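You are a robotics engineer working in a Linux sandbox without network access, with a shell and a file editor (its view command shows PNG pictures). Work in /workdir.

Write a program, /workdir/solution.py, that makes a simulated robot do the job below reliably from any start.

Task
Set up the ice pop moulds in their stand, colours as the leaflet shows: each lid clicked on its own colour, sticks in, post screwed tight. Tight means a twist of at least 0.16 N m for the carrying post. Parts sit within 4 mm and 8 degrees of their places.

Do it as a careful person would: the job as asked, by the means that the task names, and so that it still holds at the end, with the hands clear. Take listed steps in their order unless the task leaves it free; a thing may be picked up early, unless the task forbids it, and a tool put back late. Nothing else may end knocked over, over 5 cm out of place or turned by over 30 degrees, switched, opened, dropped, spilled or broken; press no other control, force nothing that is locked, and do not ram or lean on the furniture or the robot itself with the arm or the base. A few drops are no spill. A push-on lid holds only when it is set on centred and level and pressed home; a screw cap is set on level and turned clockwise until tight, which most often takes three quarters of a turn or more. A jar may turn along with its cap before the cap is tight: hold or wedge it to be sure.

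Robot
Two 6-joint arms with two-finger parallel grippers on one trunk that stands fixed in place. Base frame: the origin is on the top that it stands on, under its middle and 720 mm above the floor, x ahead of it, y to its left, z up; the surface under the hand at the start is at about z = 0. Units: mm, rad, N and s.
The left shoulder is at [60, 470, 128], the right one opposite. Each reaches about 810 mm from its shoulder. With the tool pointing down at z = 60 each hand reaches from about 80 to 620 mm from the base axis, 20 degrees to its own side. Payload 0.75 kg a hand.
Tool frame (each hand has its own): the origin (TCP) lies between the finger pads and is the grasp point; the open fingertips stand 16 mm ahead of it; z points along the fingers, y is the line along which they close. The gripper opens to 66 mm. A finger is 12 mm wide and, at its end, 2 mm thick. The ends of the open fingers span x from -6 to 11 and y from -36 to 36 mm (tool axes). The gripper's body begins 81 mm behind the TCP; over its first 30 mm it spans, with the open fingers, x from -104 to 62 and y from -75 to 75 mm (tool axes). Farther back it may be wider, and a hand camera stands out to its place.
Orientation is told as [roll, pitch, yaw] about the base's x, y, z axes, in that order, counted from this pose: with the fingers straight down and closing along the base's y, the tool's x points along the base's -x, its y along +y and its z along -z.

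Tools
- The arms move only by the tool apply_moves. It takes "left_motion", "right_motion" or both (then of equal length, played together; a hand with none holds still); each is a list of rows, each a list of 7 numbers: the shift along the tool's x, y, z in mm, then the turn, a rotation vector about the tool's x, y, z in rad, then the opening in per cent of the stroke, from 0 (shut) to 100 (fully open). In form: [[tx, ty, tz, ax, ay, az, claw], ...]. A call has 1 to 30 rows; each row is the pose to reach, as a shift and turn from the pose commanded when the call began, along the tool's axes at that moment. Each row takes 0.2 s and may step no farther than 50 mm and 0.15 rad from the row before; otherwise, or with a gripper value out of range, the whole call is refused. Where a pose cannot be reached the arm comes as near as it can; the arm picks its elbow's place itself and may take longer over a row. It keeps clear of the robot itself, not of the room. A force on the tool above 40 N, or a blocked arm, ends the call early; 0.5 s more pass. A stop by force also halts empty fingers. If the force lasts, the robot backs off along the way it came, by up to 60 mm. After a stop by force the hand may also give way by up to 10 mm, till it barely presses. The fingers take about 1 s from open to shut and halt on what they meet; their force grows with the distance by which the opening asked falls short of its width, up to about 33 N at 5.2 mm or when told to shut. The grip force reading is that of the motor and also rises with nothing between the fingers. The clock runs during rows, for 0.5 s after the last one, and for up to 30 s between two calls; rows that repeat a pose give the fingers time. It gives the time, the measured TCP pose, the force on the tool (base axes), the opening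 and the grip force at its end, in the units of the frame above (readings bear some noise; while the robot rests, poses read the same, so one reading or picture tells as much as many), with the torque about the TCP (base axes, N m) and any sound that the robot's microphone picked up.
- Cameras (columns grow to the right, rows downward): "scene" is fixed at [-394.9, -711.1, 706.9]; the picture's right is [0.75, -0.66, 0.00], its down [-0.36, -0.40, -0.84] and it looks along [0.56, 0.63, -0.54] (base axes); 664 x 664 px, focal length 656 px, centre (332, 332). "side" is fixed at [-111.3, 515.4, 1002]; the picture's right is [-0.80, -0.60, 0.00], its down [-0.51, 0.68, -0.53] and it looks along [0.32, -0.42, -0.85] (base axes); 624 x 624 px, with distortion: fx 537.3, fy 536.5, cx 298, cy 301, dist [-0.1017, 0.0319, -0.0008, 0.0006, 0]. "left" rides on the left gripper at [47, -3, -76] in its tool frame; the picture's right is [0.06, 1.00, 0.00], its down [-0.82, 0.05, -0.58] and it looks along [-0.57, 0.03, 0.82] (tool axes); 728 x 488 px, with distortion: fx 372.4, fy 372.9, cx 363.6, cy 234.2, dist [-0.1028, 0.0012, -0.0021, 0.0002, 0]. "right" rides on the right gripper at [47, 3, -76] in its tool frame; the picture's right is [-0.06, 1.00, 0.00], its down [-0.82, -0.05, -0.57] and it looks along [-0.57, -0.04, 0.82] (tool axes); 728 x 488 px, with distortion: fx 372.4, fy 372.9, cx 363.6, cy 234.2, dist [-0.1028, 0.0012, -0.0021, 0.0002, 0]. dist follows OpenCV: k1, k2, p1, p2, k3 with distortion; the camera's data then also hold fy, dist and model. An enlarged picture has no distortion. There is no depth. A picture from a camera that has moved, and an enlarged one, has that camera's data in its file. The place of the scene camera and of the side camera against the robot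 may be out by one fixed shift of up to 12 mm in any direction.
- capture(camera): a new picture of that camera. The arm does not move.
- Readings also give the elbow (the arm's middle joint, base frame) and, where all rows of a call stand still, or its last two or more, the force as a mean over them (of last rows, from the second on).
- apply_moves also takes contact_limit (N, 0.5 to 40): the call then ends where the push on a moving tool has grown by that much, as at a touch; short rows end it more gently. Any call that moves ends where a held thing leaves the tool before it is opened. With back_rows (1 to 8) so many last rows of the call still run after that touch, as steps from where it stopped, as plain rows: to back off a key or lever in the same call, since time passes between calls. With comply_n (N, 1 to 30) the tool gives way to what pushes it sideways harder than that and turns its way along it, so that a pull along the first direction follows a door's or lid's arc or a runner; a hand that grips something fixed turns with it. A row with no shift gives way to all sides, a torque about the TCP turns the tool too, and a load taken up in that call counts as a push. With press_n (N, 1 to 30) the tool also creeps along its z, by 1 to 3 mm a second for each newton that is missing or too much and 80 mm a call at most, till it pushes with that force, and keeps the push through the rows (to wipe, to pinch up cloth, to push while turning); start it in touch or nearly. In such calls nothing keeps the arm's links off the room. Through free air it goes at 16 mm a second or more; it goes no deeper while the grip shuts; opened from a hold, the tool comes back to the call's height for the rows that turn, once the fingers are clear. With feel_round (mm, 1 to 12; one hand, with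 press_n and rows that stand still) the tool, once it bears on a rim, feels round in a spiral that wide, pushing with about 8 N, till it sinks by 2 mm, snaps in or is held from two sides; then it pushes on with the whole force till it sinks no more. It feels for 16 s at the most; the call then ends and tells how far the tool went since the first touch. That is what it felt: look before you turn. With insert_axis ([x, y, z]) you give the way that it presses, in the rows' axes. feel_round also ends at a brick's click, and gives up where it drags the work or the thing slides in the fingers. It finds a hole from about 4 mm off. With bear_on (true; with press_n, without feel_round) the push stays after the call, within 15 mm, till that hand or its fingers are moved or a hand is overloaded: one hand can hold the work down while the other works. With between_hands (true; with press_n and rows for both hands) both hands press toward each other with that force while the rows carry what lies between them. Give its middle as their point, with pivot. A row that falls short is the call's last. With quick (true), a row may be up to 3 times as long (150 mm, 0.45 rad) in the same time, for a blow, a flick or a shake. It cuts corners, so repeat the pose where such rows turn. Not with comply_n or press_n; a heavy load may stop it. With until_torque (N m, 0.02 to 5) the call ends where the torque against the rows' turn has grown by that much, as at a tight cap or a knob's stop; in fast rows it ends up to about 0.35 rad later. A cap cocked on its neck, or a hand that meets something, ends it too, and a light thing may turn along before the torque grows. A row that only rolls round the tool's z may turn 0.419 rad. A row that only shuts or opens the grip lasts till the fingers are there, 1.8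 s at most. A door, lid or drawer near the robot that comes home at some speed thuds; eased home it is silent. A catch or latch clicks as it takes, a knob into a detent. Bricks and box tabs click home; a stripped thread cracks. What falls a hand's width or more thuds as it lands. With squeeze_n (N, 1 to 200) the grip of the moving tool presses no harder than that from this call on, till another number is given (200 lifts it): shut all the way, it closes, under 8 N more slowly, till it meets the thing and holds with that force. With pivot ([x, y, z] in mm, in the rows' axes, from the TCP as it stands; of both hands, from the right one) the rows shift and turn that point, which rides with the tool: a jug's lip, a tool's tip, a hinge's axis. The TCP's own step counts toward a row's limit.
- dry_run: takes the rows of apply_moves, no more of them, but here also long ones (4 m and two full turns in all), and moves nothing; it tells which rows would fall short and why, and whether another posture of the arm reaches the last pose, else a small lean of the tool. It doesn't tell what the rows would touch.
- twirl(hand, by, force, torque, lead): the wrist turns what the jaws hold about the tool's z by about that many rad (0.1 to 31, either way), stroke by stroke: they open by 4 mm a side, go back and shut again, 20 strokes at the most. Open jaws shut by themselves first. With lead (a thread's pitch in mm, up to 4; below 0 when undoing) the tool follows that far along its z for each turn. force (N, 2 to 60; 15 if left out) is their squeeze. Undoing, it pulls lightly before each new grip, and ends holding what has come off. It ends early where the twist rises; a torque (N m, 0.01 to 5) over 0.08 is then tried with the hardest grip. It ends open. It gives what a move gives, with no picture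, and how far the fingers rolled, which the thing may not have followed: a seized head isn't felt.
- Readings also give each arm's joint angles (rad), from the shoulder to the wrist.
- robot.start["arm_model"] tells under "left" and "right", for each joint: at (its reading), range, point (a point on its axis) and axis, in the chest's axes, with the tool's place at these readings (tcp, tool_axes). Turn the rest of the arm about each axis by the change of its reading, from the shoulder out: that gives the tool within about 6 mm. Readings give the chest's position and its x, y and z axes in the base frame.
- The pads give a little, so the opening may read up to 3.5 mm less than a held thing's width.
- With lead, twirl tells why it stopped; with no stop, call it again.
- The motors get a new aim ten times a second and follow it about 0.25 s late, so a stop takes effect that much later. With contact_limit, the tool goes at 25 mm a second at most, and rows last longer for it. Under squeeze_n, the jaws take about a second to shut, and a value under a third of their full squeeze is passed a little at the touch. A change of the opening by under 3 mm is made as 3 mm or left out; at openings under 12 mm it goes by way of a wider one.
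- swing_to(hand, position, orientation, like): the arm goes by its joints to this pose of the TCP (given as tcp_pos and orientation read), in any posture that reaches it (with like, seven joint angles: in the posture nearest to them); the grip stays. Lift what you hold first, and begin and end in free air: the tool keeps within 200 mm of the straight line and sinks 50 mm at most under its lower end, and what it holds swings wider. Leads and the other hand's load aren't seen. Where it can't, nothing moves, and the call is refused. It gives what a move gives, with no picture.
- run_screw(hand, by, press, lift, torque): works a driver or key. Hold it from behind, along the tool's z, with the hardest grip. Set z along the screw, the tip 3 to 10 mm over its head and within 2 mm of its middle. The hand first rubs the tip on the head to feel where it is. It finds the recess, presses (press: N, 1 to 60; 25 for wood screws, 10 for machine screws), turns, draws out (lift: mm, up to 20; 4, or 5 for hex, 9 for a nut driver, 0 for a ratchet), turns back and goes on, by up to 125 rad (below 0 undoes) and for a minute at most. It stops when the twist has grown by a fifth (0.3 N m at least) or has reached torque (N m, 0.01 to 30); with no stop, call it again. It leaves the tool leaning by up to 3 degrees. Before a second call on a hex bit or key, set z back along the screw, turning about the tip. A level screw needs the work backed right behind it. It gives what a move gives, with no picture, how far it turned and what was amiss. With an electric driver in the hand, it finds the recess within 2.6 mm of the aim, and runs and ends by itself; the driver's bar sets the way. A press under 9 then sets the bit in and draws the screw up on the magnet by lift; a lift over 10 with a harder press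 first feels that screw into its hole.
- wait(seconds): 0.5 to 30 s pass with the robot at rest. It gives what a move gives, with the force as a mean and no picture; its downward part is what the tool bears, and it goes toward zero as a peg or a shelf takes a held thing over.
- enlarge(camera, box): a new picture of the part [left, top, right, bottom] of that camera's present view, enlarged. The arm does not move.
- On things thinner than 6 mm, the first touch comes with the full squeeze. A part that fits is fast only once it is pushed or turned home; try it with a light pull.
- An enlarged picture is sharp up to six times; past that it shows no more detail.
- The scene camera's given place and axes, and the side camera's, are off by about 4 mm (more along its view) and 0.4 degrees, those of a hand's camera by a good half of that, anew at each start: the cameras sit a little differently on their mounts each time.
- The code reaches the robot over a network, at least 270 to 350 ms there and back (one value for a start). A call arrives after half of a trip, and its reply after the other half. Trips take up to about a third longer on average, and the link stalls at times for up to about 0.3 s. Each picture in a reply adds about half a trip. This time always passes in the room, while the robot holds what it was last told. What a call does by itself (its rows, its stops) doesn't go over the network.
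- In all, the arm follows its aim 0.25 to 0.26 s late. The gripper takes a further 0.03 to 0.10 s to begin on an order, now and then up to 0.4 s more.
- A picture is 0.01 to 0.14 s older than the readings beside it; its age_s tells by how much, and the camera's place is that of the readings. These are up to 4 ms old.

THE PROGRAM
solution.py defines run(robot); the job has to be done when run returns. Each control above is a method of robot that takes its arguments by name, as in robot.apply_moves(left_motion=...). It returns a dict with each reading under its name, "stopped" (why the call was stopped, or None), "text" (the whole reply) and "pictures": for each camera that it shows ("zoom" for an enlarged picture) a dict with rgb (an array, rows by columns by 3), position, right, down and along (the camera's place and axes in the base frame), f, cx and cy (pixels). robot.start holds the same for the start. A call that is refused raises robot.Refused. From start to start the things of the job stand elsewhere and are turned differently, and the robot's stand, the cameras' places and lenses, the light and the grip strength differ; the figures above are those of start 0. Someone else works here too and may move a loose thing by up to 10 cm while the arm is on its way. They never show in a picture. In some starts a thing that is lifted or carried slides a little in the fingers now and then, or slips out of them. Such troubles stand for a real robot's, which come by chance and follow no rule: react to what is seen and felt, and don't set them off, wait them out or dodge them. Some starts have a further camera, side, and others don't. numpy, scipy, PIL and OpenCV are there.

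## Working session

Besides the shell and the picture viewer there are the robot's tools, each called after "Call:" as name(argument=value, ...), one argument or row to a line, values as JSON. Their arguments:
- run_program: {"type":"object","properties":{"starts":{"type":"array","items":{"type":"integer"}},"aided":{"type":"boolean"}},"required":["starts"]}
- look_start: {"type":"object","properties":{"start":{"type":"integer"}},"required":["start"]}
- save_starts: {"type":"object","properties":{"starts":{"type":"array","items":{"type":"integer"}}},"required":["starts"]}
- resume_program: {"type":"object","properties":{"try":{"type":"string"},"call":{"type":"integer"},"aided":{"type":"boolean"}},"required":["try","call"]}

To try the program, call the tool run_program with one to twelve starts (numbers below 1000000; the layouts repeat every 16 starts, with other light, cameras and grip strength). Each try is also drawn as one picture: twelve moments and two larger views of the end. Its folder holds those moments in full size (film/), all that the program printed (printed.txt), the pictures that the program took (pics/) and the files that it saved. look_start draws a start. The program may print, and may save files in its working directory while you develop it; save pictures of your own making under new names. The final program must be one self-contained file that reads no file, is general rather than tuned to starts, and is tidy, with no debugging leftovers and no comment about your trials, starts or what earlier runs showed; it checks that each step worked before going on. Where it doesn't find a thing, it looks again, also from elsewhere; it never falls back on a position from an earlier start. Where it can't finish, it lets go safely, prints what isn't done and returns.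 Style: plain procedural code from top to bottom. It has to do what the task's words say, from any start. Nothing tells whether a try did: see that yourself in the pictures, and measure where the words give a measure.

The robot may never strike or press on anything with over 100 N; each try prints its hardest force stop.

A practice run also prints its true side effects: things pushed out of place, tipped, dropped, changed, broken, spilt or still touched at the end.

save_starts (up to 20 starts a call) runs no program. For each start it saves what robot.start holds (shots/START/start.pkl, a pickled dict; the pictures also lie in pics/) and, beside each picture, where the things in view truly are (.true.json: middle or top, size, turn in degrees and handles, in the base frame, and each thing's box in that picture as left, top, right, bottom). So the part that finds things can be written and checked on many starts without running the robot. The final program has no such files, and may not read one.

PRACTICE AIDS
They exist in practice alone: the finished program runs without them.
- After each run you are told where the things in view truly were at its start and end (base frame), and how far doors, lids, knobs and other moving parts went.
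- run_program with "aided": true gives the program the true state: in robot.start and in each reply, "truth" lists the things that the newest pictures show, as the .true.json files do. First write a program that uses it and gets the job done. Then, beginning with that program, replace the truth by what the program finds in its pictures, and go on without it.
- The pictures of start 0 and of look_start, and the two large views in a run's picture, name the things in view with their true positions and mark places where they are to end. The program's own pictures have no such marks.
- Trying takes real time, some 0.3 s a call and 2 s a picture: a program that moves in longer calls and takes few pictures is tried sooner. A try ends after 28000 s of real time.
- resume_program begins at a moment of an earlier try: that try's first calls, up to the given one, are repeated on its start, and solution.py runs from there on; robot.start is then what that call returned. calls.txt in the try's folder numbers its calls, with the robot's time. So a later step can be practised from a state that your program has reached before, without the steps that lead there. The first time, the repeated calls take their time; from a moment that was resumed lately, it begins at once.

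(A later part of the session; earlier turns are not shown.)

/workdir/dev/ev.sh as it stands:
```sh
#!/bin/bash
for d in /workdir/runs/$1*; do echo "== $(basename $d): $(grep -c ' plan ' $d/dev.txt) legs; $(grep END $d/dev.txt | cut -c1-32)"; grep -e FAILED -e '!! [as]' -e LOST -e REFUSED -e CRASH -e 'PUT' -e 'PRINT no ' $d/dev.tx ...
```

Call:
run_program(
  starts=[48,23,24,25],
)

```text
start 48: the program ran to its end; ended at 2019 s after 787 calls; force stops 0; side effects: none; picture: runs/040_start48/film.png
truly, at the start (base frame, mm): red mould middle [398.0, 266.0, 44.0], turned -159.0 degrees; pop stick middle [248.0, -193.0, 61.0], turned -90.0 degrees; orange mould middle [404.0, 80.0, 44.0], turned 138.0 degrees; pop stick middle [247.0, -238.0, 61.0], turned -90.0 degrees; yellow mould middle [124.0, 104.0, 44.0], turned 21.0 degrees; pop stick middle [247.0, -283.0, 61.0], turned -90.0 degrees; green mould middle [42.0, 201.0, 44.0], turned -144.0 degrees; pop stick middle [204.0, -192.0, 61.0], turned -90.0 degrees; blue mould middle [167.0, 277.0, 44.0], turned -99.0 degrees; pop stick middle [203.0, -237.0, 61.0], turned -90.0 degrees; purple mould middle [478.0, 407.0, 44.0], turned -164.0 degrees; pop stick middle [203.0, -282.0, 61.0], turned -90.0 degrees; red lid middle [87.0, -20.0, 9.0], turned -76.0 degrees; orange lid middle [459.0, -351.0, 9.0], turned -86.0 degrees; yellow lid middle [407.0, -13.0, 9.0], turned 176.0 degrees; green lid middle [476.0, -250.0, 9.0], turned -59.0 degrees
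truly, at the end (base frame, mm): red mould middle [315.0, 155.0, 52.0], turned -90.0 degrees; pop stick middle [235.0, 156.0, 94.0], turned -90.0 degrees; orange mould middle [315.0, 69.0, 52.0], turned 90.0 degrees; pop stick middle [235.0, 69.0, 94.0], turned 90.0 degrees; yellow mould middle [315.0, -15.0, 52.0], turned -90.0 degrees; pop stick middle [236.0, -14.0, 94.0], turned -90.0 degrees; green mould middle [235.0, 156.0, 52.0], turned -90.0 degrees; pop stick middle [315.0, 155.0, 94.0], turned 93.0 degrees; blue mould middle [235.0, 69.0, 52.0], turned -90.0 degrees; pop stick middle [315.0, 69.0, 94.0], turned 90.0 degrees; purple mould middle [235.0, -14.0, 52.0], turned 90.0 degrees; pop stick middle [315.0, -14.0, 94.0], turned -89.0 degrees; red lid middle [315.0, 155.0, 98.0], turned -88.0 degrees; orange lid middle [315.0, 69.0, 98.0], turned 91.0 degrees; yellow lid middle [315.0, -15.0, 98.0], turned 90.0 degrees; green lid middle [235.0, 156.0, 98.0], turned 90.0 degrees
done

start 23: the program ran to its end; ended at 1924 s after 770 calls; force stops 0; side effects: none; picture: runs/040_start23/film.png
truly, at the start (base frame, mm): red mould middle [105.0, 179.0, 44.0], turned 120.0 degrees; pop stick middle [232.0, -185.0, 61.0], turned -90.0 degrees; orange mould middle [409.0, 44.0, 44.0], turned 21.0 degrees; pop stick middle [232.0, -230.0, 61.0], turned -90.0 degrees; yellow mould middle [91.0, 262.0, 44.0], turned 57.0 degrees; pop stick middle [232.0, -275.0, 61.0], turned -90.0 degrees; green mould middle [437.0, 378.0, 44.0], turned -27.0 degrees; pop stick middle [188.0, -185.0, 61.0], turned -90.0 degrees; blue mould middle [509.0, 460.0, 44.0], turned 131.0 degrees; pop stick middle [188.0, -230.0, 61.0], turned -90.0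 degrees; purple mould middle [413.0, 288.0, 44.0], turned 164.0 degrees; pop stick middle [188.0, -275.0, 61.0], turned -90.0 degrees; red lid middle [236.0, -384.0, 9.0], turned -87.0 degrees; orange lid middle [529.0, -313.0, 9.0], turned -135.0 degrees; yellow lid middle [304.0, -144.0, 9.0], turned 19.0 degrees; green lid middle [415.0, -126.0, 9.0], turned 173.0 degrees
truly, at the end (base frame, mm): red mould middle [316.0, 155.0, 52.0], turned -90.0 degrees; pop stick middle [235.0, 155.0, 94.0], turned -89.0 degrees; orange mould middle [314.0, 69.0, 52.0], turned -90.0 degrees; pop stick middle [235.0, 69.0, 94.0], turned 90.0 degrees; yellow mould middle [316.0, -15.0, 52.0], turned -90.0 degrees; pop stick middle [235.0, -15.0, 94.0], turned 91.0 degrees; green mould middle [235.0, 155.0, 52.0], turned 90.0 degrees; pop stick middle [316.0, 154.0, 94.0], turned -90.0 degrees; blue mould middle [235.0, 69.0, 52.0], turned 90.0 degrees; pop stick middle [314.0, 69.0, 94.0], turned -90.0 degrees; purple mould middle [235.0, -15.0, 52.0], turned 90.0 degrees; pop stick middle [316.0, -15.0, 94.0], turned -90.0 degrees; red lid middle [316.0, 155.0, 98.0], turned 90.0 degrees; orange lid middle [314.0, 69.0, 98.0], turned 90.0 degrees; yellow lid middle [316.0, -15.0, 98.0], turned -89.0 degrees; green lid middle [235.0, 155.0, 98.0], turned -90.0 degrees
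done

start 24: the program ran to its end; ended at 1680 s after 686 calls; force stops 0; side effects: none; picture: runs/040_start24/film.png
truly, at the start (base frame, mm): red mould middle [304.0, 436.0, 44.0], turned 156.0 degrees; pop stick middle [232.0, -285.0, 61.0], turned -90.0 degrees; orange mould middle [421.0, 25.0, 44.0], turned -153.0 degrees; pop stick middle [232.0, -330.0, 61.0], turned -90.0 degrees; yellow mould middle [156.0, 246.0, 44.0], turned 96.0 degrees; pop stick middle [232.0, -375.0, 61.0], turned -90.0 degrees; green mould middle [167.0, 328.0, 13.0], turned 4.0 degrees; pop stick middle [188.0, -285.0, 61.0], turned -90.0 degrees; blue mould middle [537.0, 275.0, 44.0], turned 3.0 degrees; pop stick middle [188.0, -330.0, 61.0], turned -90.0 degrees; purple mould middle [127.0, 97.0, 44.0], turned -134.0 degrees; pop stick middle [188.0, -375.0, 61.0], turned -90.0 degrees; red lid middle [25.0, -267.0, 9.0], turned -169.0 degrees; orange lid middle [369.0, -520.0, 9.0], turned -90.0 degrees; yellow lid middle [397.0, -173.0, 9.0], turned 173.0 degrees; green lid middle [407.0, -280.0, 9.0], turned 159.0 degrees
truly, at the end (base frame, mm): red mould middle [315.0, 55.0, 52.0], turned -90.0 degrees; pop stick middle [236.0, 55.0, 94.0], turned 92.0 degrees; orange mould middle [314.0, -30.0, 52.0], turned 90.0 degrees; pop stick middle [235.0, -30.0, 94.0], turned 90.0 degrees; yellow mould middle [316.0, -116.0, 52.0], turned 90.0 degrees; pop stick middle [235.0, -114.0, 94.0], turned 90.0 degrees; green mould middle [236.0, 55.0, 52.0], turned -90.0 degrees; pop stick middle [316.0, 54.0, 94.0], turned 91.0 degrees; blue mould middle [235.0, -29.0, 52.0], turned -90.0 degrees; pop stick middle [314.0, -29.0, 94.0], turned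 -91.0 degrees; purple mould middle [236.0, -114.0, 52.0], turned -90.0 degrees; pop stick middle [316.0, -116.0, 94.0], turned -90.0 degrees; red lid middle [315.0, 55.0, 98.0], turned -89.0 degrees; orange lid middle [314.0, -30.0, 98.0], turned 90.0 degrees; yellow lid middle [316.0, -116.0, 98.0], turned -90.0 degrees; green lid middle [236.0, 55.0, 98.0], turned -90.0 degrees
done

start 25: the program ran to its end; ended at 1919 s after 823 calls; force stops 0; side effects: none; picture: runs/040_start25/film.png
truly, at the start (base frame, mm): red mould middle [317.0, 544.0, 44.0], turned 14.0 degrees; pop stick middle [213.0, -200.0, 61.0], turned -109.0 degrees; orange mould middle [385.0, 245.0, 44.0], turned 91.0 degrees; pop stick middle [198.0, -243.0, 61.0], turned -109.0 degrees; yellow mould middle [27.0, 118.0, 44.0], turned 156.0 degrees; pop stick middle [184.0, -285.0, 61.0], turned -109.0 degrees; green mould middle [459.0, 440.0, 44.0], turned -85.0 degrees; pop stick middle [171.0, -186.0, 61.0], turned -109.0 degrees; blue mould middle [447.0, 215.0, 44.0], turned -72.0 degrees; pop stick middle [157.0, -228.0, 61.0], turned -109.0 degrees; purple mould middle [460.0, 100.0, 44.0], turned -73.0 degrees; pop stick middle [142.0, -271.0, 61.0], turned -109.0 degrees; red lid middle [394.0, -412.0, 9.0], turned 26.0 degrees; orange lid middle [423.0, -55.0, 9.0], turned 129.0 degrees; yellow lid middle [143.0, 58.0, 9.0], turned 46.0 degrees; green lid middle [462.0, -232.0, 9.0], turned 3.0 degrees
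truly, at the end (base frame, mm): red mould middle [315.0, 155.0, 52.0], turned 90.0 degrees; pop stick middle [235.0, 154.0, 94.0], turned -90.0 degrees; orange mould middle [315.0, 69.0, 52.0], turned 90.0 degrees; pop stick middle [235.0, 71.0, 94.0], turned -90.0 degrees; yellow mould middle [315.0, -15.0, 52.0], turned -90.0 degrees; pop stick middle [235.0, -15.0, 94.0], turned -92.0 degrees; green mould middle [235.0, 155.0, 52.0], turned -90.0 degrees; pop stick middle [315.0, 155.0, 94.0], turned 90.0 degrees; blue mould middle [236.0, 71.0, 52.0], turned -90.0 degrees; pop stick middle [314.0, 69.0, 94.0], turned -90.0 degrees; purple mould middle [235.0, -15.0, 52.0], turned 90.0 degrees; pop stick middle [315.0, -15.0, 94.0], turned -91.0 degrees; red lid middle [315.0, 155.0, 98.0], turned -90.0 degrees; orange lid middle [315.0, 69.0, 98.0], turned -90.0 degrees; yellow lid middle [315.0, -15.0, 98.0], turned 89.0 degrees; green lid middle [235.0, 155.0, 98.0], turned 90.0 degrees
done
```

```bash
cd /workdir; dev/ev.sh 040
```

```text
== 040_start23: 28 legs; [770 1924] END real 1140s {'robo
[88 280] FAILED in put the post did not go in
[153 453]   !! apply_moves stopped in row 10 (left hand): the torque grew by the amount asked; the commanded pose is now the measured one {'
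== 040_start24: 23 legs; [686 1680] END real 1022s {'robo
[149 433]   !! apply_moves stopped in row 6 (right hand): the torque grew by the amount asked; the commanded pose is now the measured one {'
== 040_start25: 28 legs; [823 1919] END real 1128s {'robo
[150 426]   !! apply_moves stopped in row 10 (left hand): the torque grew by the amount asked; the commanded pose is now the measured one {'
[447 1076] FAILED in put the purple lid did not go in
== 040_start48: 27 legs; [787 2018] END real 1172s {'robo
[86 284]   !! apply_moves stopped in row 4 (right hand): the held thing left the tool; the commanded pose is now the measured one {'stopped 
[87 285] LOST post True
[87 285] FAILED in send the post slipped out of the fingers
[96 315] LOST blue mould False
[96 315] LOST blue lid False
[182 559]   !! apply_moves stopped in row 12 (left hand): the torque grew by the amount asked; the commanded pose is now the measured one {'
[382 1010]   !! apply_moves stopped in row 4 (right hand): the held thing left the tool; the commanded pose is now the measured one {'stoppe
[383 1011] LOST green lid True
[383 1011] FAILED in send the green lid slipped out of the fingers
```

Call:
run_program(
  starts=[26,27,28,29],
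)

```text
start 26: the program ran to its end; ended at 1767 s after 719 calls; force stops 0; side effects: none; picture: runs/041_start26/film.png
truly, at the start (base frame, mm): red mould middle [71.0, 92.0, 44.0], turned -6.0 degrees; pop stick middle [239.0, -279.0, 61.0], turned -87.0 degrees; orange mould middle [205.0, 360.0, 28.0], turned 64.0 degrees; pop stick middle [242.0, -324.0, 61.0], turned -87.0 degrees; yellow mould middle [136.0, 209.0, 44.0], turned 131.0 degrees; pop stick middle [244.0, -369.0, 61.0], turned -87.0 degrees; green mould middle [480.0, 287.0, 44.0], turned -131.0 degrees; pop stick middle [195.0, -282.0, 61.0], turned -87.0 degrees; blue mould middle [401.0, 290.0, 44.0], turned -138.0 degrees; pop stick middle [198.0, -327.0, 61.0], turned -87.0 degrees; purple mould middle [408.0, 195.0, 44.0], turned 32.0 degrees; pop stick middle [200.0, -372.0, 61.0], turned -87.0 degrees; red lid middle [353.0, -416.0, 9.0], turned 169.0 degrees; orange lid middle [409.0, -187.0, 9.0], turned 45.0 degrees; yellow lid middle [411.0, 39.0, 9.0], turned -151.0 degrees; green lid middle [396.0, -259.0, 9.0], turned -175.0 degrees
truly, at the end (base frame, mm): red mould middle [315.0, 55.0, 52.0], turned -90.0 degrees; pop stick middle [236.0, 54.0, 94.0], turned 90.0 degrees; orange mould middle [315.0, -29.0, 52.0], turned 90.0 degrees; pop stick middle [235.0, -31.0, 95.0], turned -91.0 degrees; yellow mould middle [315.0, -114.0, 52.0], turned 90.0 degrees; pop stick middle [235.0, -114.0, 94.0], turned 89.0 degrees; green mould middle [236.0, 54.0, 52.0], turned -90.0 degrees; pop stick middle [315.0, 55.0, 94.0], turned -90.0 degrees; blue mould middle [235.0, -31.0, 52.0], turned -90.0 degrees; pop stick middle [316.0, -29.0, 94.0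], turned 89.0 degrees; purple mould middle [236.0, -114.0, 52.0], turned 90.0 degrees; pop stick middle [315.0, -114.0, 94.0], turned -89.0 degrees; red lid middle [315.0, 55.0, 98.0], turned -90.0 degrees; orange lid middle [315.0, -29.0, 98.0], turned -90.0 degrees; yellow lid middle [315.0, -114.0, 98.0], turned 91.0 degrees; green lid middle [236.0, 54.0, 98.0], turned -90.0 degrees
done

start 27: the program ran to its end; ended at 1905 s after 783 calls; force stops 0; side effects: none; picture: runs/041_start27/film.png
truly, at the start (base frame, mm): red mould middle [449.0, 208.0, 44.0], turned 115.0 degrees; pop stick middle [232.0, -185.0, 61.0], turned -90.0 degrees; orange mould middle [282.0, 516.0, 44.0], turned 22.0 degrees; pop stick middle [232.0, -230.0, 61.0], turned -90.0 degrees; yellow mould middle [2.0, 200.0, 44.0], turned 61.0 degrees; pop stick middle [232.0, -275.0, 61.0], turned -90.0 degrees; green mould middle [399.0, 289.0, 44.0], turned -22.0 degrees; pop stick middle [188.0, -185.0, 61.0], turned -90.0 degrees; blue mould middle [434.0, 420.0, 44.0], turned 63.0 degrees; pop stick middle [188.0, -230.0, 61.0], turned -90.0 degrees; purple mould middle [43.0, 306.0, 44.0], turned 49.0 degrees; pop stick middle [188.0, -275.0, 61.0], turned -90.0 degrees; red lid middle [449.0, -270.0, 9.0], turned -175.0 degrees; orange lid middle [85.0, -345.0, 9.0], turned -172.0 degrees; yellow lid middle [492.0, -138.0, 9.0], turned -140.0 degrees; green lid middle [390.0, -1.0, 9.0], turned -48.0 degrees
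truly, at the end (base frame, mm): red mould middle [315.0, 154.0, 52.0], turned -90.0 degrees; pop stick middle [235.0, 155.0, 94.0], turned -88.0 degrees; orange mould middle [315.0, 70.0, 52.0], turned -90.0 degrees; pop stick middle [235.0, 70.0, 94.0], turned 90.0 degrees; yellow mould middle [314.0, -14.0, 52.0], turned 90.0 degrees; pop stick middle [235.0, -14.0, 94.0], turned 90.0 degrees; green mould middle [236.0, 155.0, 52.0], turned -90.0 degrees; pop stick middle [315.0, 154.0, 94.0], turned -90.0 degrees; blue mould middle [235.0, 69.0, 52.0], turned 90.0 degrees; pop stick middle [315.0, 69.0, 94.0], turned 89.0 degrees; purple mould middle [235.0, -14.0, 52.0], turned 90.0 degrees; pop stick middle [314.0, -14.0, 94.0], turned 92.0 degrees; red lid middle [315.0, 154.0, 98.0], turned 90.0 degrees; orange lid middle [315.0, 70.0, 98.0], turned -89.0 degrees; yellow lid middle [314.0, -14.0, 98.0], turned -90.0 degrees; green lid middle [236.0, 155.0, 98.0], turned 90.0 degrees
done

start 28: the program ran to its end; ended at 1684 s after 706 calls; force stops 0; side effects: none; picture: runs/041_start28/film.png
truly, at the start (base frame, mm): red mould middle [428.0, 380.0, 44.0], turned 20.0 degrees; pop stick middle [247.0, -257.0, 61.0], turned -91.0 degrees; orange mould middle [423.0, 42.0, 44.0], turned 133.0 degrees; pop stick middle [245.0, -302.0, 61.0], turned -91.0 degrees; yellow mould middle [146.0, -6.0, 44.0], turned -40.0 degrees; pop stick middle [244.0, -347.0, 61.0], turned -91.0 degrees; green mould middle [432.0, 125.0, 44.0], turned 91.0 degrees; pop stick middle [203.0, -256.0, 61.0], turned -91.0 degrees; blue mould middle [25.0, 256.0, 44.0], turned -91.0 degrees; pop stick middle [201.0, -301.0, 61.0], turned -91.0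 degrees; purple mould middle [413.0, 233.0, 44.0], turned -62.0 degrees; pop stick middle [200.0, -346.0, 61.0], turned -91.0 degrees; red lid middle [66.0, -316.0, 9.0], turned 39.0 degrees; orange lid middle [483.0, -285.0, 9.0], turned -40.0 degrees; yellow lid middle [337.0, -361.0, 9.0], turned -30.0 degrees; green lid middle [223.0, -463.0, 9.0], turned -89.0 degrees
truly, at the end (base frame, mm): red mould middle [315.0, 54.0, 52.0], turned 90.0 degrees; pop stick middle [235.0, 55.0, 94.0], turned -90.0 degrees; orange mould middle [315.0, -29.0, 52.0], turned 90.0 degrees; pop stick middle [236.0, -29.0, 94.0], turned 89.0 degrees; yellow mould middle [315.0, -115.0, 52.0], turned -90.0 degrees; pop stick middle [236.0, -114.0, 94.0], turned -90.0 degrees; green mould middle [235.0, 55.0, 52.0], turned 90.0 degrees; pop stick middle [315.0, 55.0, 94.0], turned 89.0 degrees; blue mould middle [235.0, -29.0, 52.0], turned 90.0 degrees; pop stick middle [315.0, -29.0, 94.0], turned 90.0 degrees; purple mould middle [236.0, -114.0, 52.0], turned 90.0 degrees; pop stick middle [316.0, -115.0, 94.0], turned -92.0 degrees; red lid middle [315.0, 54.0, 98.0], turned 89.0 degrees; orange lid middle [315.0, -29.0, 98.0], turned -91.0 degrees; yellow lid middle [315.0, -115.0, 98.0], turned 89.0 degrees; green lid middle [235.0, 55.0, 98.0], turned 90.0 degrees
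done

start 29: the program ran to its end; ended at 1819 s after 731 calls; force stops 0; side effects: none; picture: runs/041_start29/film.png
truly, at the start (base frame, mm): red mould middle [363.0, 529.0, 44.0], turned 111.0 degrees; pop stick middle [153.0, -118.0, 61.0], turned -94.0 degrees; orange mould middle [141.0, 152.0, 44.0], turned 143.0 degrees; pop stick middle [149.0, -162.0, 61.0], turned -94.0 degrees; yellow mould middle [277.0, 520.0, 44.0], turned 169.0 degrees; pop stick middle [146.0, -207.0, 61.0], turned -94.0 degrees; green mould middle [410.0, 66.0, 44.0], turned -120.0 degrees; pop stick middle [109.0, -114.0, 61.0], turned -94.0 degrees; blue mould middle [425.0, 370.0, 44.0], turned -147.0 degrees; pop stick middle [105.0, -159.0, 61.0], turned -94.0 degrees; purple mould middle [76.0, 242.0, 44.0], turned -152.0 degrees; pop stick middle [102.0, -204.0, 61.0], turned -94.0 degrees; red lid middle [572.0, -236.0, 9.0], turned -146.0 degrees; orange lid middle [340.0, -255.0, 9.0], turned -81.0 degrees; yellow lid middle [391.0, -55.0, 9.0], turned 102.0 degrees; green lid middle [461.0, -109.0, 9.0], turned 78.0 degrees
truly, at the end (base frame, mm): red mould middle [315.0, 156.0, 52.0], turned 90.0 degrees; pop stick middle [235.0, 155.0, 94.0], turned -90.0 degrees; orange mould middle [315.0, 69.0, 52.0], turned -90.0 degrees; pop stick middle [236.0, 71.0, 95.0], turned -90.0 degrees; yellow mould middle [315.0, -15.0, 52.0], turned 90.0 degrees; pop stick middle [235.0, -15.0, 94.0], turned -92.0 degrees; green mould middle [236.0, 155.0, 52.0], turned 90.0 degrees; pop stick middle [316.0, 155.0, 94.0], turned 89.0 degrees; blue mould middle [235.0, 71.0, 52.0], turned 90.0 degrees; pop stick middle [315.0, 69.0, 94.0],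 turned 91.0 degrees; purple mould middle [235.0, -15.0, 52.0], turned -90.0 degrees; pop stick middle [315.0, -15.0, 94.0], turned 90.0 degrees; red lid middle [315.0, 156.0, 98.0], turned -91.0 degrees; orange lid middle [315.0, 69.0, 98.0], turned 91.0 degrees; yellow lid middle [315.0, -15.0, 98.0], turned 90.0 degrees; green lid middle [236.0, 155.0, 98.0], turned -90.0 degrees
done
```

```bash
cd /workdir; dev/ev.sh 041; for d in runs/04[01]*; do echo $d $(grep -c "'snap'" $d/dev.txt); done; grep -A22 'plan blue lid' runs/041_start26/dev.txt | cut -c1-140 | tail -24
```

```text
== 041_start26: 26 legs; [719 1767] END real 1053s {'robo
[143 421]   !! apply_moves stopped in row 9 (right hand): the torque grew by the amount asked; the commanded pose is now the measured one {'
[499 1243] FAILED in put the blue lid did not click
[539 1341] FAILED in pick the purple lid is not between the fingers
[543 1355] LOST purple lid False
[543 1355] FAILED in pick the purple lid is not where it was
== 041_start27: 28 legs; [783 1904] END real 1116s {'robo
[146 441]   !! apply_moves stopped in row 13 (left hand): the torque grew by the amount asked; the commanded pose is now the measured one {'
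[495 1230]   !! apply_moves None {'right hand out of reach, approached as far as the arm can': "row 3 (row 3: the arm would meet the robot's
[497 1232] FAILED in pick the right hand did not get there (None)
== 041_start28: 25 legs; [706 1684] END real 1034s {'robo
[146 411]   !! apply_moves stopped in row 9 (right hand): the torque grew by the amount asked; the commanded pose is now the measured one {'
[345 858] FAILED in pick the orange lid is not between the fingers
[347 860] LOST orange lid False
[347 860] FAILED in pick the orange lid is not where it was
== 041_start29: 27 legs; [731 1819] END real 1097s {'robo
[143 431]   !! apply_moves stopped in row 9 (left hand): the torque grew by the amount asked; the commanded pose is now the measured one {'s
[287 752] FAILED in pick there is no room for that grip on the red lid
runs/040_start23 6
runs/040_start24 6
runs/040_start25 6
runs/040_start48 6
runs/041_start26 6
runs/041_start27 6
runs/041_start28 6
runs/041_start29 6
--
[499 1243] plan blue lid (232.3,-32.3,87.7|-88.1 t0.5) 1.5 left x-5 blue mould (232.3,-32.3,87.7|-88.1 t0.5)
[499 1243] pick
[506 1267]     fit capped q0.83 n125 seen0.58 [ 0.1  1.3 -1.5] [-0.5  0.7  1.3]
[508 1271]     fit capped q0.78 n120 seen0.59 [ 0.7 -0.3 -1. ] [0.3 0.9 2. ]
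[510 1275]   settle [0.2 1.2 0.8] F [-1.8  8.8 -3.6]
[511 1277]   jaws left 0 -> 54.7 32.8
[512 1280] line_up
[514 1281]     fit lid q0.80 n121 seen0.58 [ 1.4  0.  -2.6] [-0.1  2.2  0.3]
[514 1281]   load True [ 7.3 -0.  24.3] axis [ -7.1   0.1 -56.9]
[514 1281]     fit mould q0.64 n82 seen0.28 [-0.9  0.4 -0.6] [ 0.1 -0.6 -0.1]
[516 1286]   settle [0.4 0.8 0.4] F [-3.9 14.6 -6.8]
[517 1286]     fit lid q0.79 n121 seen0.59 [ 0.1 -0.  -0.2] [-0.   0.3 -0. ]
[517 1286]   load True [ 7.4 -0.  24.1] axis [ -7.4   0.1 -56.8]
[518 1289]   settle [-0.5 -0.6 -0. ] F [ 1.8 -9.5  2.4]
[519 1290]   lower 1 -> 1.6 True F [-3.4  9.3 -3.9]
[519 1290]   before (236.7,-30.8,114.9|-179.7 t172.6)
[521 1295]   press 22 (238.0,-32.4,112.8|-179.6 t171.0) F [1.6, -8.2, 27.2]
[521 1295] let_go
[522 1297]   jaws left 66.0 -> 65.8 0.0
[524 1300]     fit capped q0.83 n124 seen0.57 [ 1.3 -2.2 -1.1] [ 0.2  1.1 -1.4]
[525 1302]   jaws left 30.8 -> 30.8 0.0
[527 1306]   settle [-0.1 -0.7  0.2] F [ 3.  -7.5  0.5]
[527 1306]   before (241.1,-34.0,127.0|179.0 t173.7)
```

Call:
run_program(
  starts=[30,31,51,54],
)

```text
start 30: the program ran to its end; ended at 1963 s after 797 calls; force stops 0; side effects: none; picture: runs/042_start30/film.png
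truly, at the start (base frame, mm): red mould middle [124.0, 140.0, 44.0], turned -108.0 degrees; pop stick middle [225.0, -170.0, 61.0], turned -89.0 degrees; orange mould middle [415.0, 217.0, 44.0], turned -28.0 degrees; pop stick middle [226.0, -215.0, 61.0], turned -89.0 degrees; yellow mould middle [422.0, 308.0, 44.0], turned -70.0 degrees; pop stick middle [226.0, -260.0, 61.0], turned -89.0 degrees; green mould middle [444.0, 433.0, 44.0], turned 78.0 degrees; pop stick middle [181.0, -170.0, 61.0], turned -89.0 degrees; blue mould middle [168.0, 286.0, 44.0], turned 126.0 degrees; pop stick middle [182.0, -215.0, 61.0], turned -89.0 degrees; purple mould middle [420.0, 57.0, 44.0], turned -93.0 degrees; pop stick middle [182.0, -260.0, 61.0], turned -89.0 degrees; red lid middle [423.0, -287.0, 9.0], turned 30.0 degrees; orange lid middle [45.0, -173.0, 9.0], turned 176.0 degrees; yellow lid middle [326.0, -346.0, 9.0], turned 176.0 degrees; green lid middle [308.0, -265.0, 9.0], turned -8.0 degrees
truly, at the end (base frame, mm): red mould middle [314.0, 155.0, 52.0], turned -90.0 degrees; pop stick middle [235.0, 156.0, 94.0], turned 91.0 degrees; orange mould middle [315.0, 69.0, 52.0], turned -90.0 degrees; pop stick middle [235.0, 71.0, 94.0], turned 90.0 degrees; yellow mould middle [316.0, -15.0, 52.0], turned -90.0 degrees; pop stick middle [235.0, -15.0, 94.0], turned 89.0 degrees; green mould middle [235.0, 156.0, 52.0], turned 90.0 degrees; pop stick middle [314.0, 155.0, 94.0], turned -90.0 degrees; blue mould middle [235.0, 71.0, 52.0], turned -90.0 degrees; pop stick middle [315.0, 69.0, 94.0], turned 90.0 degrees; purple mould middle [235.0, -15.0, 52.0], turned -91.0 degrees; pop stick middle [315.0, -15.0, 94.0], turned 90.0 degrees; red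 lid middle [314.0, 155.0, 98.0], turned 90.0 degrees; orange lid middle [315.0, 69.0, 98.0], turned 91.0 degrees; yellow lid middle [316.0, -15.0, 98.0], turned -90.0 degrees; green lid middle [235.0, 156.0, 98.0], turned -89.0 degrees
done

start 31: the program ran to its end; ended at 931 s after 360 calls; force stops 0; side effects: pop lid1 is still touched; picture: runs/042_start31/film.png
truly, at the start (base frame, mm): red mould middle [104.0, 122.0, 44.0], turned 9.0 degrees; pop stick middle [260.0, -305.0, 61.0], turned -98.0 degrees; orange mould middle [156.0, 272.0, 44.0], turned 176.0 degrees; pop stick middle [254.0, -349.0, 61.0], turned -98.0 degrees; yellow mould middle [413.0, 40.0, 44.0], turned -155.0 degrees; pop stick middle [247.0, -394.0, 61.0], turned -98.0 degrees; green mould middle [443.0, 360.0, 44.0], turned -154.0 degrees; pop stick middle [216.0, -298.0, 61.0], turned -98.0 degrees; blue mould middle [411.0, 224.0, 44.0], turned 130.0 degrees; pop stick middle [210.0, -343.0, 61.0], turned -98.0 degrees; purple mould middle [108.0, -75.0, 44.0], turned -95.0 degrees; pop stick middle [204.0, -388.0, 61.0], turned -98.0 degrees; red lid middle [363.0, -370.0, 9.0], turned -76.0 degrees; orange lid middle [376.0, -451.0, 9.0], turned -162.0 degrees; yellow lid middle [342.0, -234.0, 9.0], turned -28.0 degrees; green lid middle [414.0, -211.0, 9.0], turned -76.0 degrees
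truly, at the end (base frame, mm): red mould middle [316.0, 56.0, 52.0], turned 90.0 degrees; pop stick middle [260.0, -305.0, 61.0], turned -98.0 degrees; orange mould middle [315.0, -31.0, 52.0], turned -90.0 degrees; pop stick middle [254.0, -349.0, 61.0], turned -98.0 degrees; yellow mould middle [316.0, -114.0, 52.0], turned -90.0 degrees; pop stick middle [247.0, -394.0, 61.0], turned -98.0 degrees; green mould middle [235.0, 56.0, 52.0], turned 90.0 degrees; pop stick middle [216.0, -298.0, 61.0], turned -98.0 degrees; blue mould middle [235.0, -31.0, 52.0], turned 90.0 degrees; pop stick middle [210.0, -343.0, 61.0], turned -98.0 degrees; purple mould middle [234.0, -115.0, 52.0], turned -90.0 degrees; pop stick middle [204.0, -388.0, 61.0], turned -98.0 degrees; red lid middle [316.0, 56.0, 98.0], turned 91.0 degrees; orange lid middle [375.0, -450.0, 30.0], turned -161.0 degrees; yellow lid middle [342.0, -234.0, 9.0], turned -28.0 degrees; green lid middle [414.0, -211.0, 9.0], turned -76.0 degrees

start 51: the program ran to its end; ended at 1786 s after 720 calls; force stops 0; side effects: none; picture: runs/042_start51/film.png
truly, at the start (base frame, mm): red mould middle [314.0, 422.0, 13.0], turned -12.0 degrees; pop stick middle [263.0, -291.0, 61.0], turned -94.0 degrees; orange mould middle [394.0, 71.0, 44.0], turned -42.0 degrees; pop stick middle [260.0, -336.0, 61.0], turned -94.0 degrees; yellow mould middle [473.0, 320.0, 44.0], turned -11.0 degrees; pop stick middle [257.0, -381.0, 61.0], turned -94.0 degrees; green mould middle [402.0, 169.0, 44.0], turned 114.0 degrees; pop stick middle [220.0, -288.0, 61.0], turned -94.0 degrees; blue mould middle [171.0, 382.0, 44.0], turned 68.0 degrees; pop stick middle [216.0, -333.0, 61.0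], turned -94.0 degrees; purple mould middle [98.0, 199.0, 44.0], turned -12.0 degrees; pop stick middle [213.0, -378.0, 61.0], turned -94.0 degrees; red lid middle [365.0, -289.0, 9.0], turned 65.0 degrees; orange lid middle [199.0, -470.0, 9.0], turned 63.0 degrees; yellow lid middle [29.0, -134.0, 9.0], turned -62.0 degrees; green lid middle [422.0, -491.0, 9.0], turned 180.0 degrees
truly, at the end (base frame, mm): red mould middle [315.0, 55.0, 52.0], turned -90.0 degrees; pop stick middle [235.0, 55.0, 94.0], turned 90.0 degrees; orange mould middle [315.0, -30.0, 52.0], turned 90.0 degrees; pop stick middle [235.0, -30.0, 94.0], turned -90.0 degrees; yellow mould middle [316.0, -115.0, 52.0], turned -90.0 degrees; pop stick middle [235.0, -115.0, 94.0], turned 90.0 degrees; green mould middle [235.0, 56.0, 52.0], turned 90.0 degrees; pop stick middle [315.0, 55.0, 94.0], turned -90.0 degrees; blue mould middle [236.0, -29.0, 52.0], turned -90.0 degrees; pop stick middle [314.0, -30.0, 94.0], turned 92.0 degrees; purple mould middle [236.0, -115.0, 52.0], turned -91.0 degrees; pop stick middle [316.0, -114.0, 94.0], turned -90.0 degrees; red lid middle [315.0, 55.0, 98.0], turned 89.0 degrees; orange lid middle [315.0, -30.0, 98.0], turned 92.0 degrees; yellow lid middle [316.0, -115.0, 98.0], turned 90.0 degrees; green lid middle [235.0, 56.0, 98.0], turned -90.0 degrees
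done

start 54: the program ran to its end; ended at 1759 s after 719 calls; force stops 0; side effects: none; picture: runs/042_start54/film.png
truly, at the start (base frame, mm): red mould middle [497.0, 314.0, 44.0], turned 74.0 degrees; pop stick middle [224.0, -273.0, 61.0], turned -85.0 degrees; orange mould middle [68.0, 287.0, 44.0], turned 50.0 degrees; pop stick middle [228.0, -318.0, 61.0], turned -85.0 degrees; yellow mould middle [79.0, 188.0, 44.0], turned 148.0 degrees; pop stick middle [231.0, -363.0, 61.0], turned -85.0 degrees; green mould middle [166.0, 335.0, 44.0], turned -124.0 degrees; pop stick middle [180.0, -277.0, 61.0], turned -85.0 degrees; blue mould middle [451.0, 198.0, 44.0], turned -164.0 degrees; pop stick middle [184.0, -322.0, 61.0], turned -85.0 degrees; purple mould middle [397.0, 109.0, 44.0], turned 88.0 degrees; pop stick middle [187.0, -367.0, 61.0], turned -85.0 degrees; red lid middle [363.0, -418.0, 9.0], turned 17.0 degrees; orange lid middle [398.0, -146.0, 9.0], turned 79.0 degrees; yellow lid middle [381.0, -338.0, 9.0], turned 100.0 degrees; green lid middle [374.0, -230.0, 9.0], turned 17.0 degrees
truly, at the end (base frame, mm): red mould middle [315.0, 55.0, 52.0], turned 90.0 degrees; pop stick middle [235.0, 55.0, 94.0], turned 90.0 degrees; orange mould middle [315.0, -30.0, 52.0], turned 90.0 degrees; pop stick middle [235.0, -30.0, 95.0], turned -92.0 degrees; yellow mould middle [315.0, -115.0, 52.0], turned 90.0 degrees; pop stick middle [234.0, -115.0, 94.0], turned 91.0 degrees; green mould middle [235.0, 55.0, 52.0], turned 90.0 degrees; pop stick middle [315.0, 55.0, 94.0], turned -88.0 degrees; blue mould middle [235.0, -30.0, 52.0], turned -90.0 degrees; pop stick middle [315.0, -30.0, 94.0], turned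 91.0 degrees; purple mould middle [234.0, -115.0, 52.0], turned -90.0 degrees; pop stick middle [316.0, -114.0, 94.0], turned 90.0 degrees; red lid middle [315.0, 55.0, 98.0], turned -90.0 degrees; orange lid middle [315.0, -30.0, 98.0], turned 90.0 degrees; yellow lid middle [315.0, -115.0, 98.0], turned 90.0 degrees; green lid middle [235.0, 55.0, 98.0], turned 90.0 degrees
done
```

```bash
cd /workdir; dev/ev.sh 042; tail -32 runs/042_start31/dev.txt | cut -c1-200
```

```text
== 042_start30: 30 legs; [797 1963] END real 1168s {'robo
[70 235] FAILED in pick there is no room for that grip on the post
[77 252] FAILED in line_up there is no room for that grip on the post
[142 431]   !! apply_moves stopped in row 11 (left hand): the torque grew by the amount asked; the commanded pose is now the measured one {'
[178 507] FAILED in pick the left hand did not get there (None)
== 042_start31: 11 legs; [360 931] END real 619s {'robot'
[89 283] FAILED in put the post did not go in
[151 440]   !! apply_moves stopped in row 6 (right hand): the torque grew by the amount asked; the commanded pose is now the measured one {'
[360 931] CRASH Traceback (most recent call last):
== 042_start51: 24 legs; [720 1785] END real 1092s {'robo
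[155 449]   !! apply_moves stopped in row 10 (right hand): the torque grew by the amount asked; the commanded pose is now the measured one {
[520 1300] FAILED in pick the purple lid is not between the fingers
[523 1309] LOST purple lid False
[523 1309] FAILED in pick the purple lid is not where it was
== 042_start54: 27 legs; [719 1759] END real 1069s {'robo
[93 287] FAILED in put the post did not go in
[100 301] FAILED in put the post did not go in
[111 320] FAILED in put the post did not go in
[178 490]   !! apply_moves stopped in row 8 (right hand): the torque grew by the amount asked; the commanded pose is now the measured one {'
[481 1198] LOST green lid False
[481 1198] FAILED in pick the green lid is not where it was
  File "solution.py", line 2234, in g
    try: o=f(*a,**k)
           ~^^^^^^^^
  File "solution.py", line 1887, in line_up
    travel(robot, hand, peeking(hand, hover, place[0]) if covers else hover)
                        ~~~~~~~^^^^^^^^^^^^^^^^^^^^^^^
  File "solution.py", line 1868, in peeking
    worth = [exposure(hand, U, name) - norm(U[:3, 3] - T[:3, 3]) / 400 for U in poses]
             ~~~~~~~~^^^^^^^^^^^^^^^
  File "solution.py", line 1624, in exposure
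    edge = outline(view, form, things[name]["T"], screens, 100)
  File "solution.py", line 722, in outline
    return outline(view, form, T, screens, most, keep.mean() + 0.02)
  File "solution.py", line 708, in outline
    t = ((reach[k] - at) / lengths[k])[:, None]
          ~~~~~^^^
IndexError: index 56 is out of bounds for axis 0 with size 56

[360 931] PRINT         ~~~~~~~^^^^^^^^^^^^^^^^^^^^^^^
  File "solution.py", line 1868, in peeking
    worth = [exposure(hand, U, name) - norm(U[:3, 3] - T[:3, 3]) / 400 for U in poses]
             ~~~~~~~~^^^^^^^^^^^^^^^
  File "solution.py", line 1624, in exposure
    edge = outline(view, form, things[name]["T"], screens, 100)
  File "solution.py", line 722, in outline
    return outline(view, form, T, screens, most, keep.mean() + 0.02)
  File "solution.py", line 708, in outline
    t = ((reach[k] - at) / lengths[k])[:, None]
          ~~~~~^^^
IndexError: index 56 is out of bounds for axis 0 with size 56

[360 931] END real 619s {'robot': '(0.0,0.0,0.0|0.0 t0.0)', 'stand': '(273.6,-31.2,-1.4|90.1 t0.0)', 'leaflet': '(501.4,-50.5,0.0|-3.9 t0.0)', 'block': '(232.1,-345.0,0.0|-97.6 t0.0)', 'tray': '(283.4
```

```bash
cd /workdir; sed -n '/plan post/,/plan .* mould/p' runs/042_start54/dev.txt | grep -v -e 'stops so' -e CHECKP -e line_up -e 'pick$' -e roll | cut -c1-130 | head -70; for d in 040_start23 042_start31 040_start24 041_start26 041_start27 041_start28 041_start29 042_start51; do grep -m3 -A1 'lower -1' runs/$d/dev.txt | grep lower | head -2 | sed "s/^/$d/"; done
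```

```text
[72 206] plan post (472.8,-63.9,7.0|-153.3 t85.6) 3.6 left y68 stand (276.9,-24.5,68.0|-44.3 t0.0)
[76 249]     fit post q0.96 n165 seen0.66 [ 0.3 -1.3  1.1] [-0.   0.2 -0.2]
[79 254]     fit post q0.87 n138 seen0.61 [-0.3  0.5  0.5] [ 0.5  0.7 -0.2]
[79 254]   settle [ 0.2 -0.6  1. ] F [ 0.  -0.7 -0.8]
[80 257]   jaws left 0 -> 14.8 32.8
[86 274]     fit post q0.83 n112 seen0.52 [ 0.1 -0.   0.2] [-0.1 -0.5 -0.2]
[86 274]   load True [-58.    0.3  35.8] axis [ 53.   -0.2 -21.7]
[86 274]     fit stand q0.94 n125 seen0.08 [1.5 0.5 2. ] [ 0.5 -0.2  0.2]
[88 279]   settle [ 0.2  0.4 -1. ] F [ 0.   1.9 -3.4]
[89 279]     fit post q0.82 n112 seen0.52 [ 0. -0. -0.] [-0.  -0.   0.1]
[89 279]   load True [-58.    0.2  35.7] axis [ 53.   -0.2 -21.7]
[89 279]     fit stand q0.96 n136 seen0.09 [ 0.3 -0.9  2.8] [ 0.3 -0.3  0.1]
[91 283]   settle [ 0.1 -1.1  0.6] F [ 0.6 -3.9 -0.1]
[92 285]   lower -1 -> 5.5 False F [-1.  -0.9  1.3]
[93 287] FAILED in put the post did not go in
[93 287] PRINT the post did not go in
[93 287] plan post (278.5,-23.9,91.1|-43.8 t0.6) 2.5 left y68 stand (278.9,-24.4,70.8|-28.9 t0.4)
[95 291]     fit post q0.88 n120 seen0.53 [ 0.  -0.   0.1] [-0.1 -0.3 -0. ]
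[95 291]   load True [-58.2   0.2  35.4] axis [ 53.2  -0.2 -21.3]
[95 291]     fit stand q0.86 n96 seen0.07 [-0.9  0.9  1.5] [ 0.9 -0.2 -0. ]
[96 294]   settle [ 0.4 -0.2 -1.4] F [-0.9 -4.9 -2.1]
[97 294]     fit post q0.83 n114 seen0.53 [ 0. -0.  0.] [-0.  0.  0.]
[97 294]   load True [-58.1   0.1  35.4] axis [ 53.2  -0.2 -21.4]
[97 294]     fit stand q0.95 n116 seen0.08 [ 1.1 -1.7  1.6] [ 0.5 -0.2 -0.3]
[98 297]   settle [-0.  -0.2 -0.1] F [ 1.7 -0.1 -1.3]
[99 299]   lower -1 -> 4.0 False F [0.  2.2 0.2]
[100 301] FAILED in put the post did not go in
[100 301] PRINT the post did not go in
[100 301] plan post (279.4,-23.4,93.0|-29.1 t0.1) 2.5 left y68 stand (279.6,-24.0,69.6|-14.2 t0.5)
[102 304]     fit post q0.83 n115 seen0.53 [-0.2  0.   0.4] [-0.  -0.4 -0. ]
[102 304]   load True [-58.5   0.2  35.3] axis [ 53.3  -0.2 -21. ]
[102 304]     fit stand q0.93 n99 seen0.07 [-0.5 -0.6  1.1] [0.2 0.6 0.1]
[104 309]   settle [-0.6 -0.4 -0.8] F [-0.3 -8.1 -2.9]
[105 309]     fit post q0.84 n116 seen0.53 [ 0. -0.  0.] [-0.   0.   0.1]
[105 309]   load True [-58.5   0.1  35.4] axis [ 53.3  -0.1 -21. ]
[105 309]     fit stand q0.98 n123 seen0.08 [ 0.7 -0.2  0.9] [0.2 0.1 0. ]
[108 315]   settle [-0.   0.7 -0.2] F [ 0.1  8.3 -3.7]
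[110 318]   lower -1 -> 7.1 False F [ 0.3  6.3 -2.7]
[111 320] FAILED in put the post did not go in
[111 320] PRINT the post did not go in
[111 320] plan post (279.0,-25.4,91.9|-14.2 t0.1) 2.5 left y69 stand (279.4,-24.1,68.9|15.9 t0.2)
[114 326]     fit post q0.93 n125 seen0.52 [-0. -0.  0.] [ 0.  -0.7  0.2]
[114 326]   load True [-58.8  -0.2  34.7] axis [ 53.5   0.1 -20.4]
[114 326]     fit stand q0.94 n77 seen0.05 [-0.3 -0.1  4.3] [-0.3  1.2 -0.1]
[116 331]   settle [-0.3 -0.  -0.8] F [-0.3 16.7 -3.5]
[117 331]     fit post q0.92 n125 seen0.52 [ 0. -0. -0.] [-0. -0.  0.]
[117 331]   load True [-58.8  -0.3  34.7] axis [ 53.5   0.1 -20.4]
[117 331]     fit stand q0.93 n85 seen0.06 [1.1 0.5 2.9] [0.2 0.9 0.2]
[118 334]   settle [-0.2 -0.4  0.3] F [  1.3 -14.4  -0.9]
[119 336]   lower -1 -> -1.3 True F [-0.4 -0.6 -2.1]
[119 336] let_go
[120 337]   jaws left 26.0 -> 25.9 0.1
[122 339]     fit stand q0.94 n228 seen0.22 [ 0.2 -0.   2.5] [ 0.   0.1 -0.6]
[122 339]     fit post q0.89 n155 seen0.67 [-2.  -1.  -2.1] [ 0.4 -0.8 -0.5]
[129 363]     fit stand q0.94 n221 seen0.26 [-0.4 -0.9 -1.2] [0.1 0.2 0.8]
[129 363]     fit post q0.79 n102 seen0.76 [2.8 0.9 2.8] [-0.4  1.2  0. ]
[129 363]   post height 68.7 (277.5,-24.3,-1.2|91.1 t0.2)
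[131 367]     fit stand q0.92 n219 seen0.21 [ 0.5 -1.1 -1.4] [ 0.4  0.2 -0.1]
[131 367]     fit post q0.79 n145 seen0.80 [ 0.9  0.9 -0.1] [-0.3  0.6 -0.2]
[131 367]   post height 68.6 (277.8,-25.0,-1.4|91.0 t0.5)
[134 373]   settle [-1.   0.4  0.8] F [-2.9 -6.7 -5.4]
[135 375]   jaws right 0 -> 30.7 33.4
[138 387]   jaws right 44.0 -> 43.9 0.0
[141 393]     fit stand q0.91 n207 seen0.17 [-0.1 -0.6 -1.1] [ 0.2  0.  -0.1]
[141 393]     fit post q0.71 n132 seen0.80 [ 1.5  0.6 -1. ] [-0.2  0.7 -0.2]
[141 393]   post height 67.6 (277.8,-25.3,-1.1|90.8 t0.2)
[143 397]   settle [0.5 0.3 0.8] F [-0.6 -0.9 -2.5]
[144 399]   jaws right 0 -> 30.5 33.1
[147 410]   jaws right 44.0 -> 43.7 0.1
[150 416]     fit stand q0.93 n220 seen0.20 [ 0.4 -0.2 -1.2] [0.4 0.1 0.2]
040_start23[87 278]   lower -1 -> 6.0 False F [0.8 0.6 0.7]
040_start23[96 297]   lower -1 -> -0.4 True F [-0.5  2.  -0.3]
042_start31[88 280]   lower -1 -> 4.3 False F [-3.3 -3.   1.4]
042_start31[99 304]   lower -1 -> 0.6 True F [ 1.7  0.5 -1.4]
040_start24[92 292]   lower -1 -> -1.3 True F [-2.7 -3.8 -2.5]
040_start24[182 499]   lower -1 -> 2.2 True F [  1.4 -15.9   3.4]
041_start26[87 269]   lower -1 -> 0.3 True F [-0.6  1.7 -3.6]
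041_start26[172 483]   lower -1 -> -1.7 True F [-1.  10.6 -4.4]
041_start27[90 290]   lower -1 -> 0.2 True F [-2.5 -4.6 -1.9]
041_start27[304 774]   lower -1 -> -1.0 True F [ 0.2  4.4 -1.9]
041_start28[89 270]   lower -1 -> 0.7 True F [-5.6 -5.4  0.1]
041_start28[199 523]   lower -1 -> -2.0 True F [ 0.2  7.6 -4.7]
041_start29[90 280]   lower -1 -> 0.3 True F [ 2.5  0.5 -0.3]
041_start29[326 843]   lower -1 -> -0.8 True F [-1.1 -8.8 -2.6]
042_start51[93 286]   lower -1 -> -0.9 True F [ 0.   3.4 -2. ]
042_start51[187 518]   lower -1 -> -0.9 True F [-0.4  3.2 -3.6]
```

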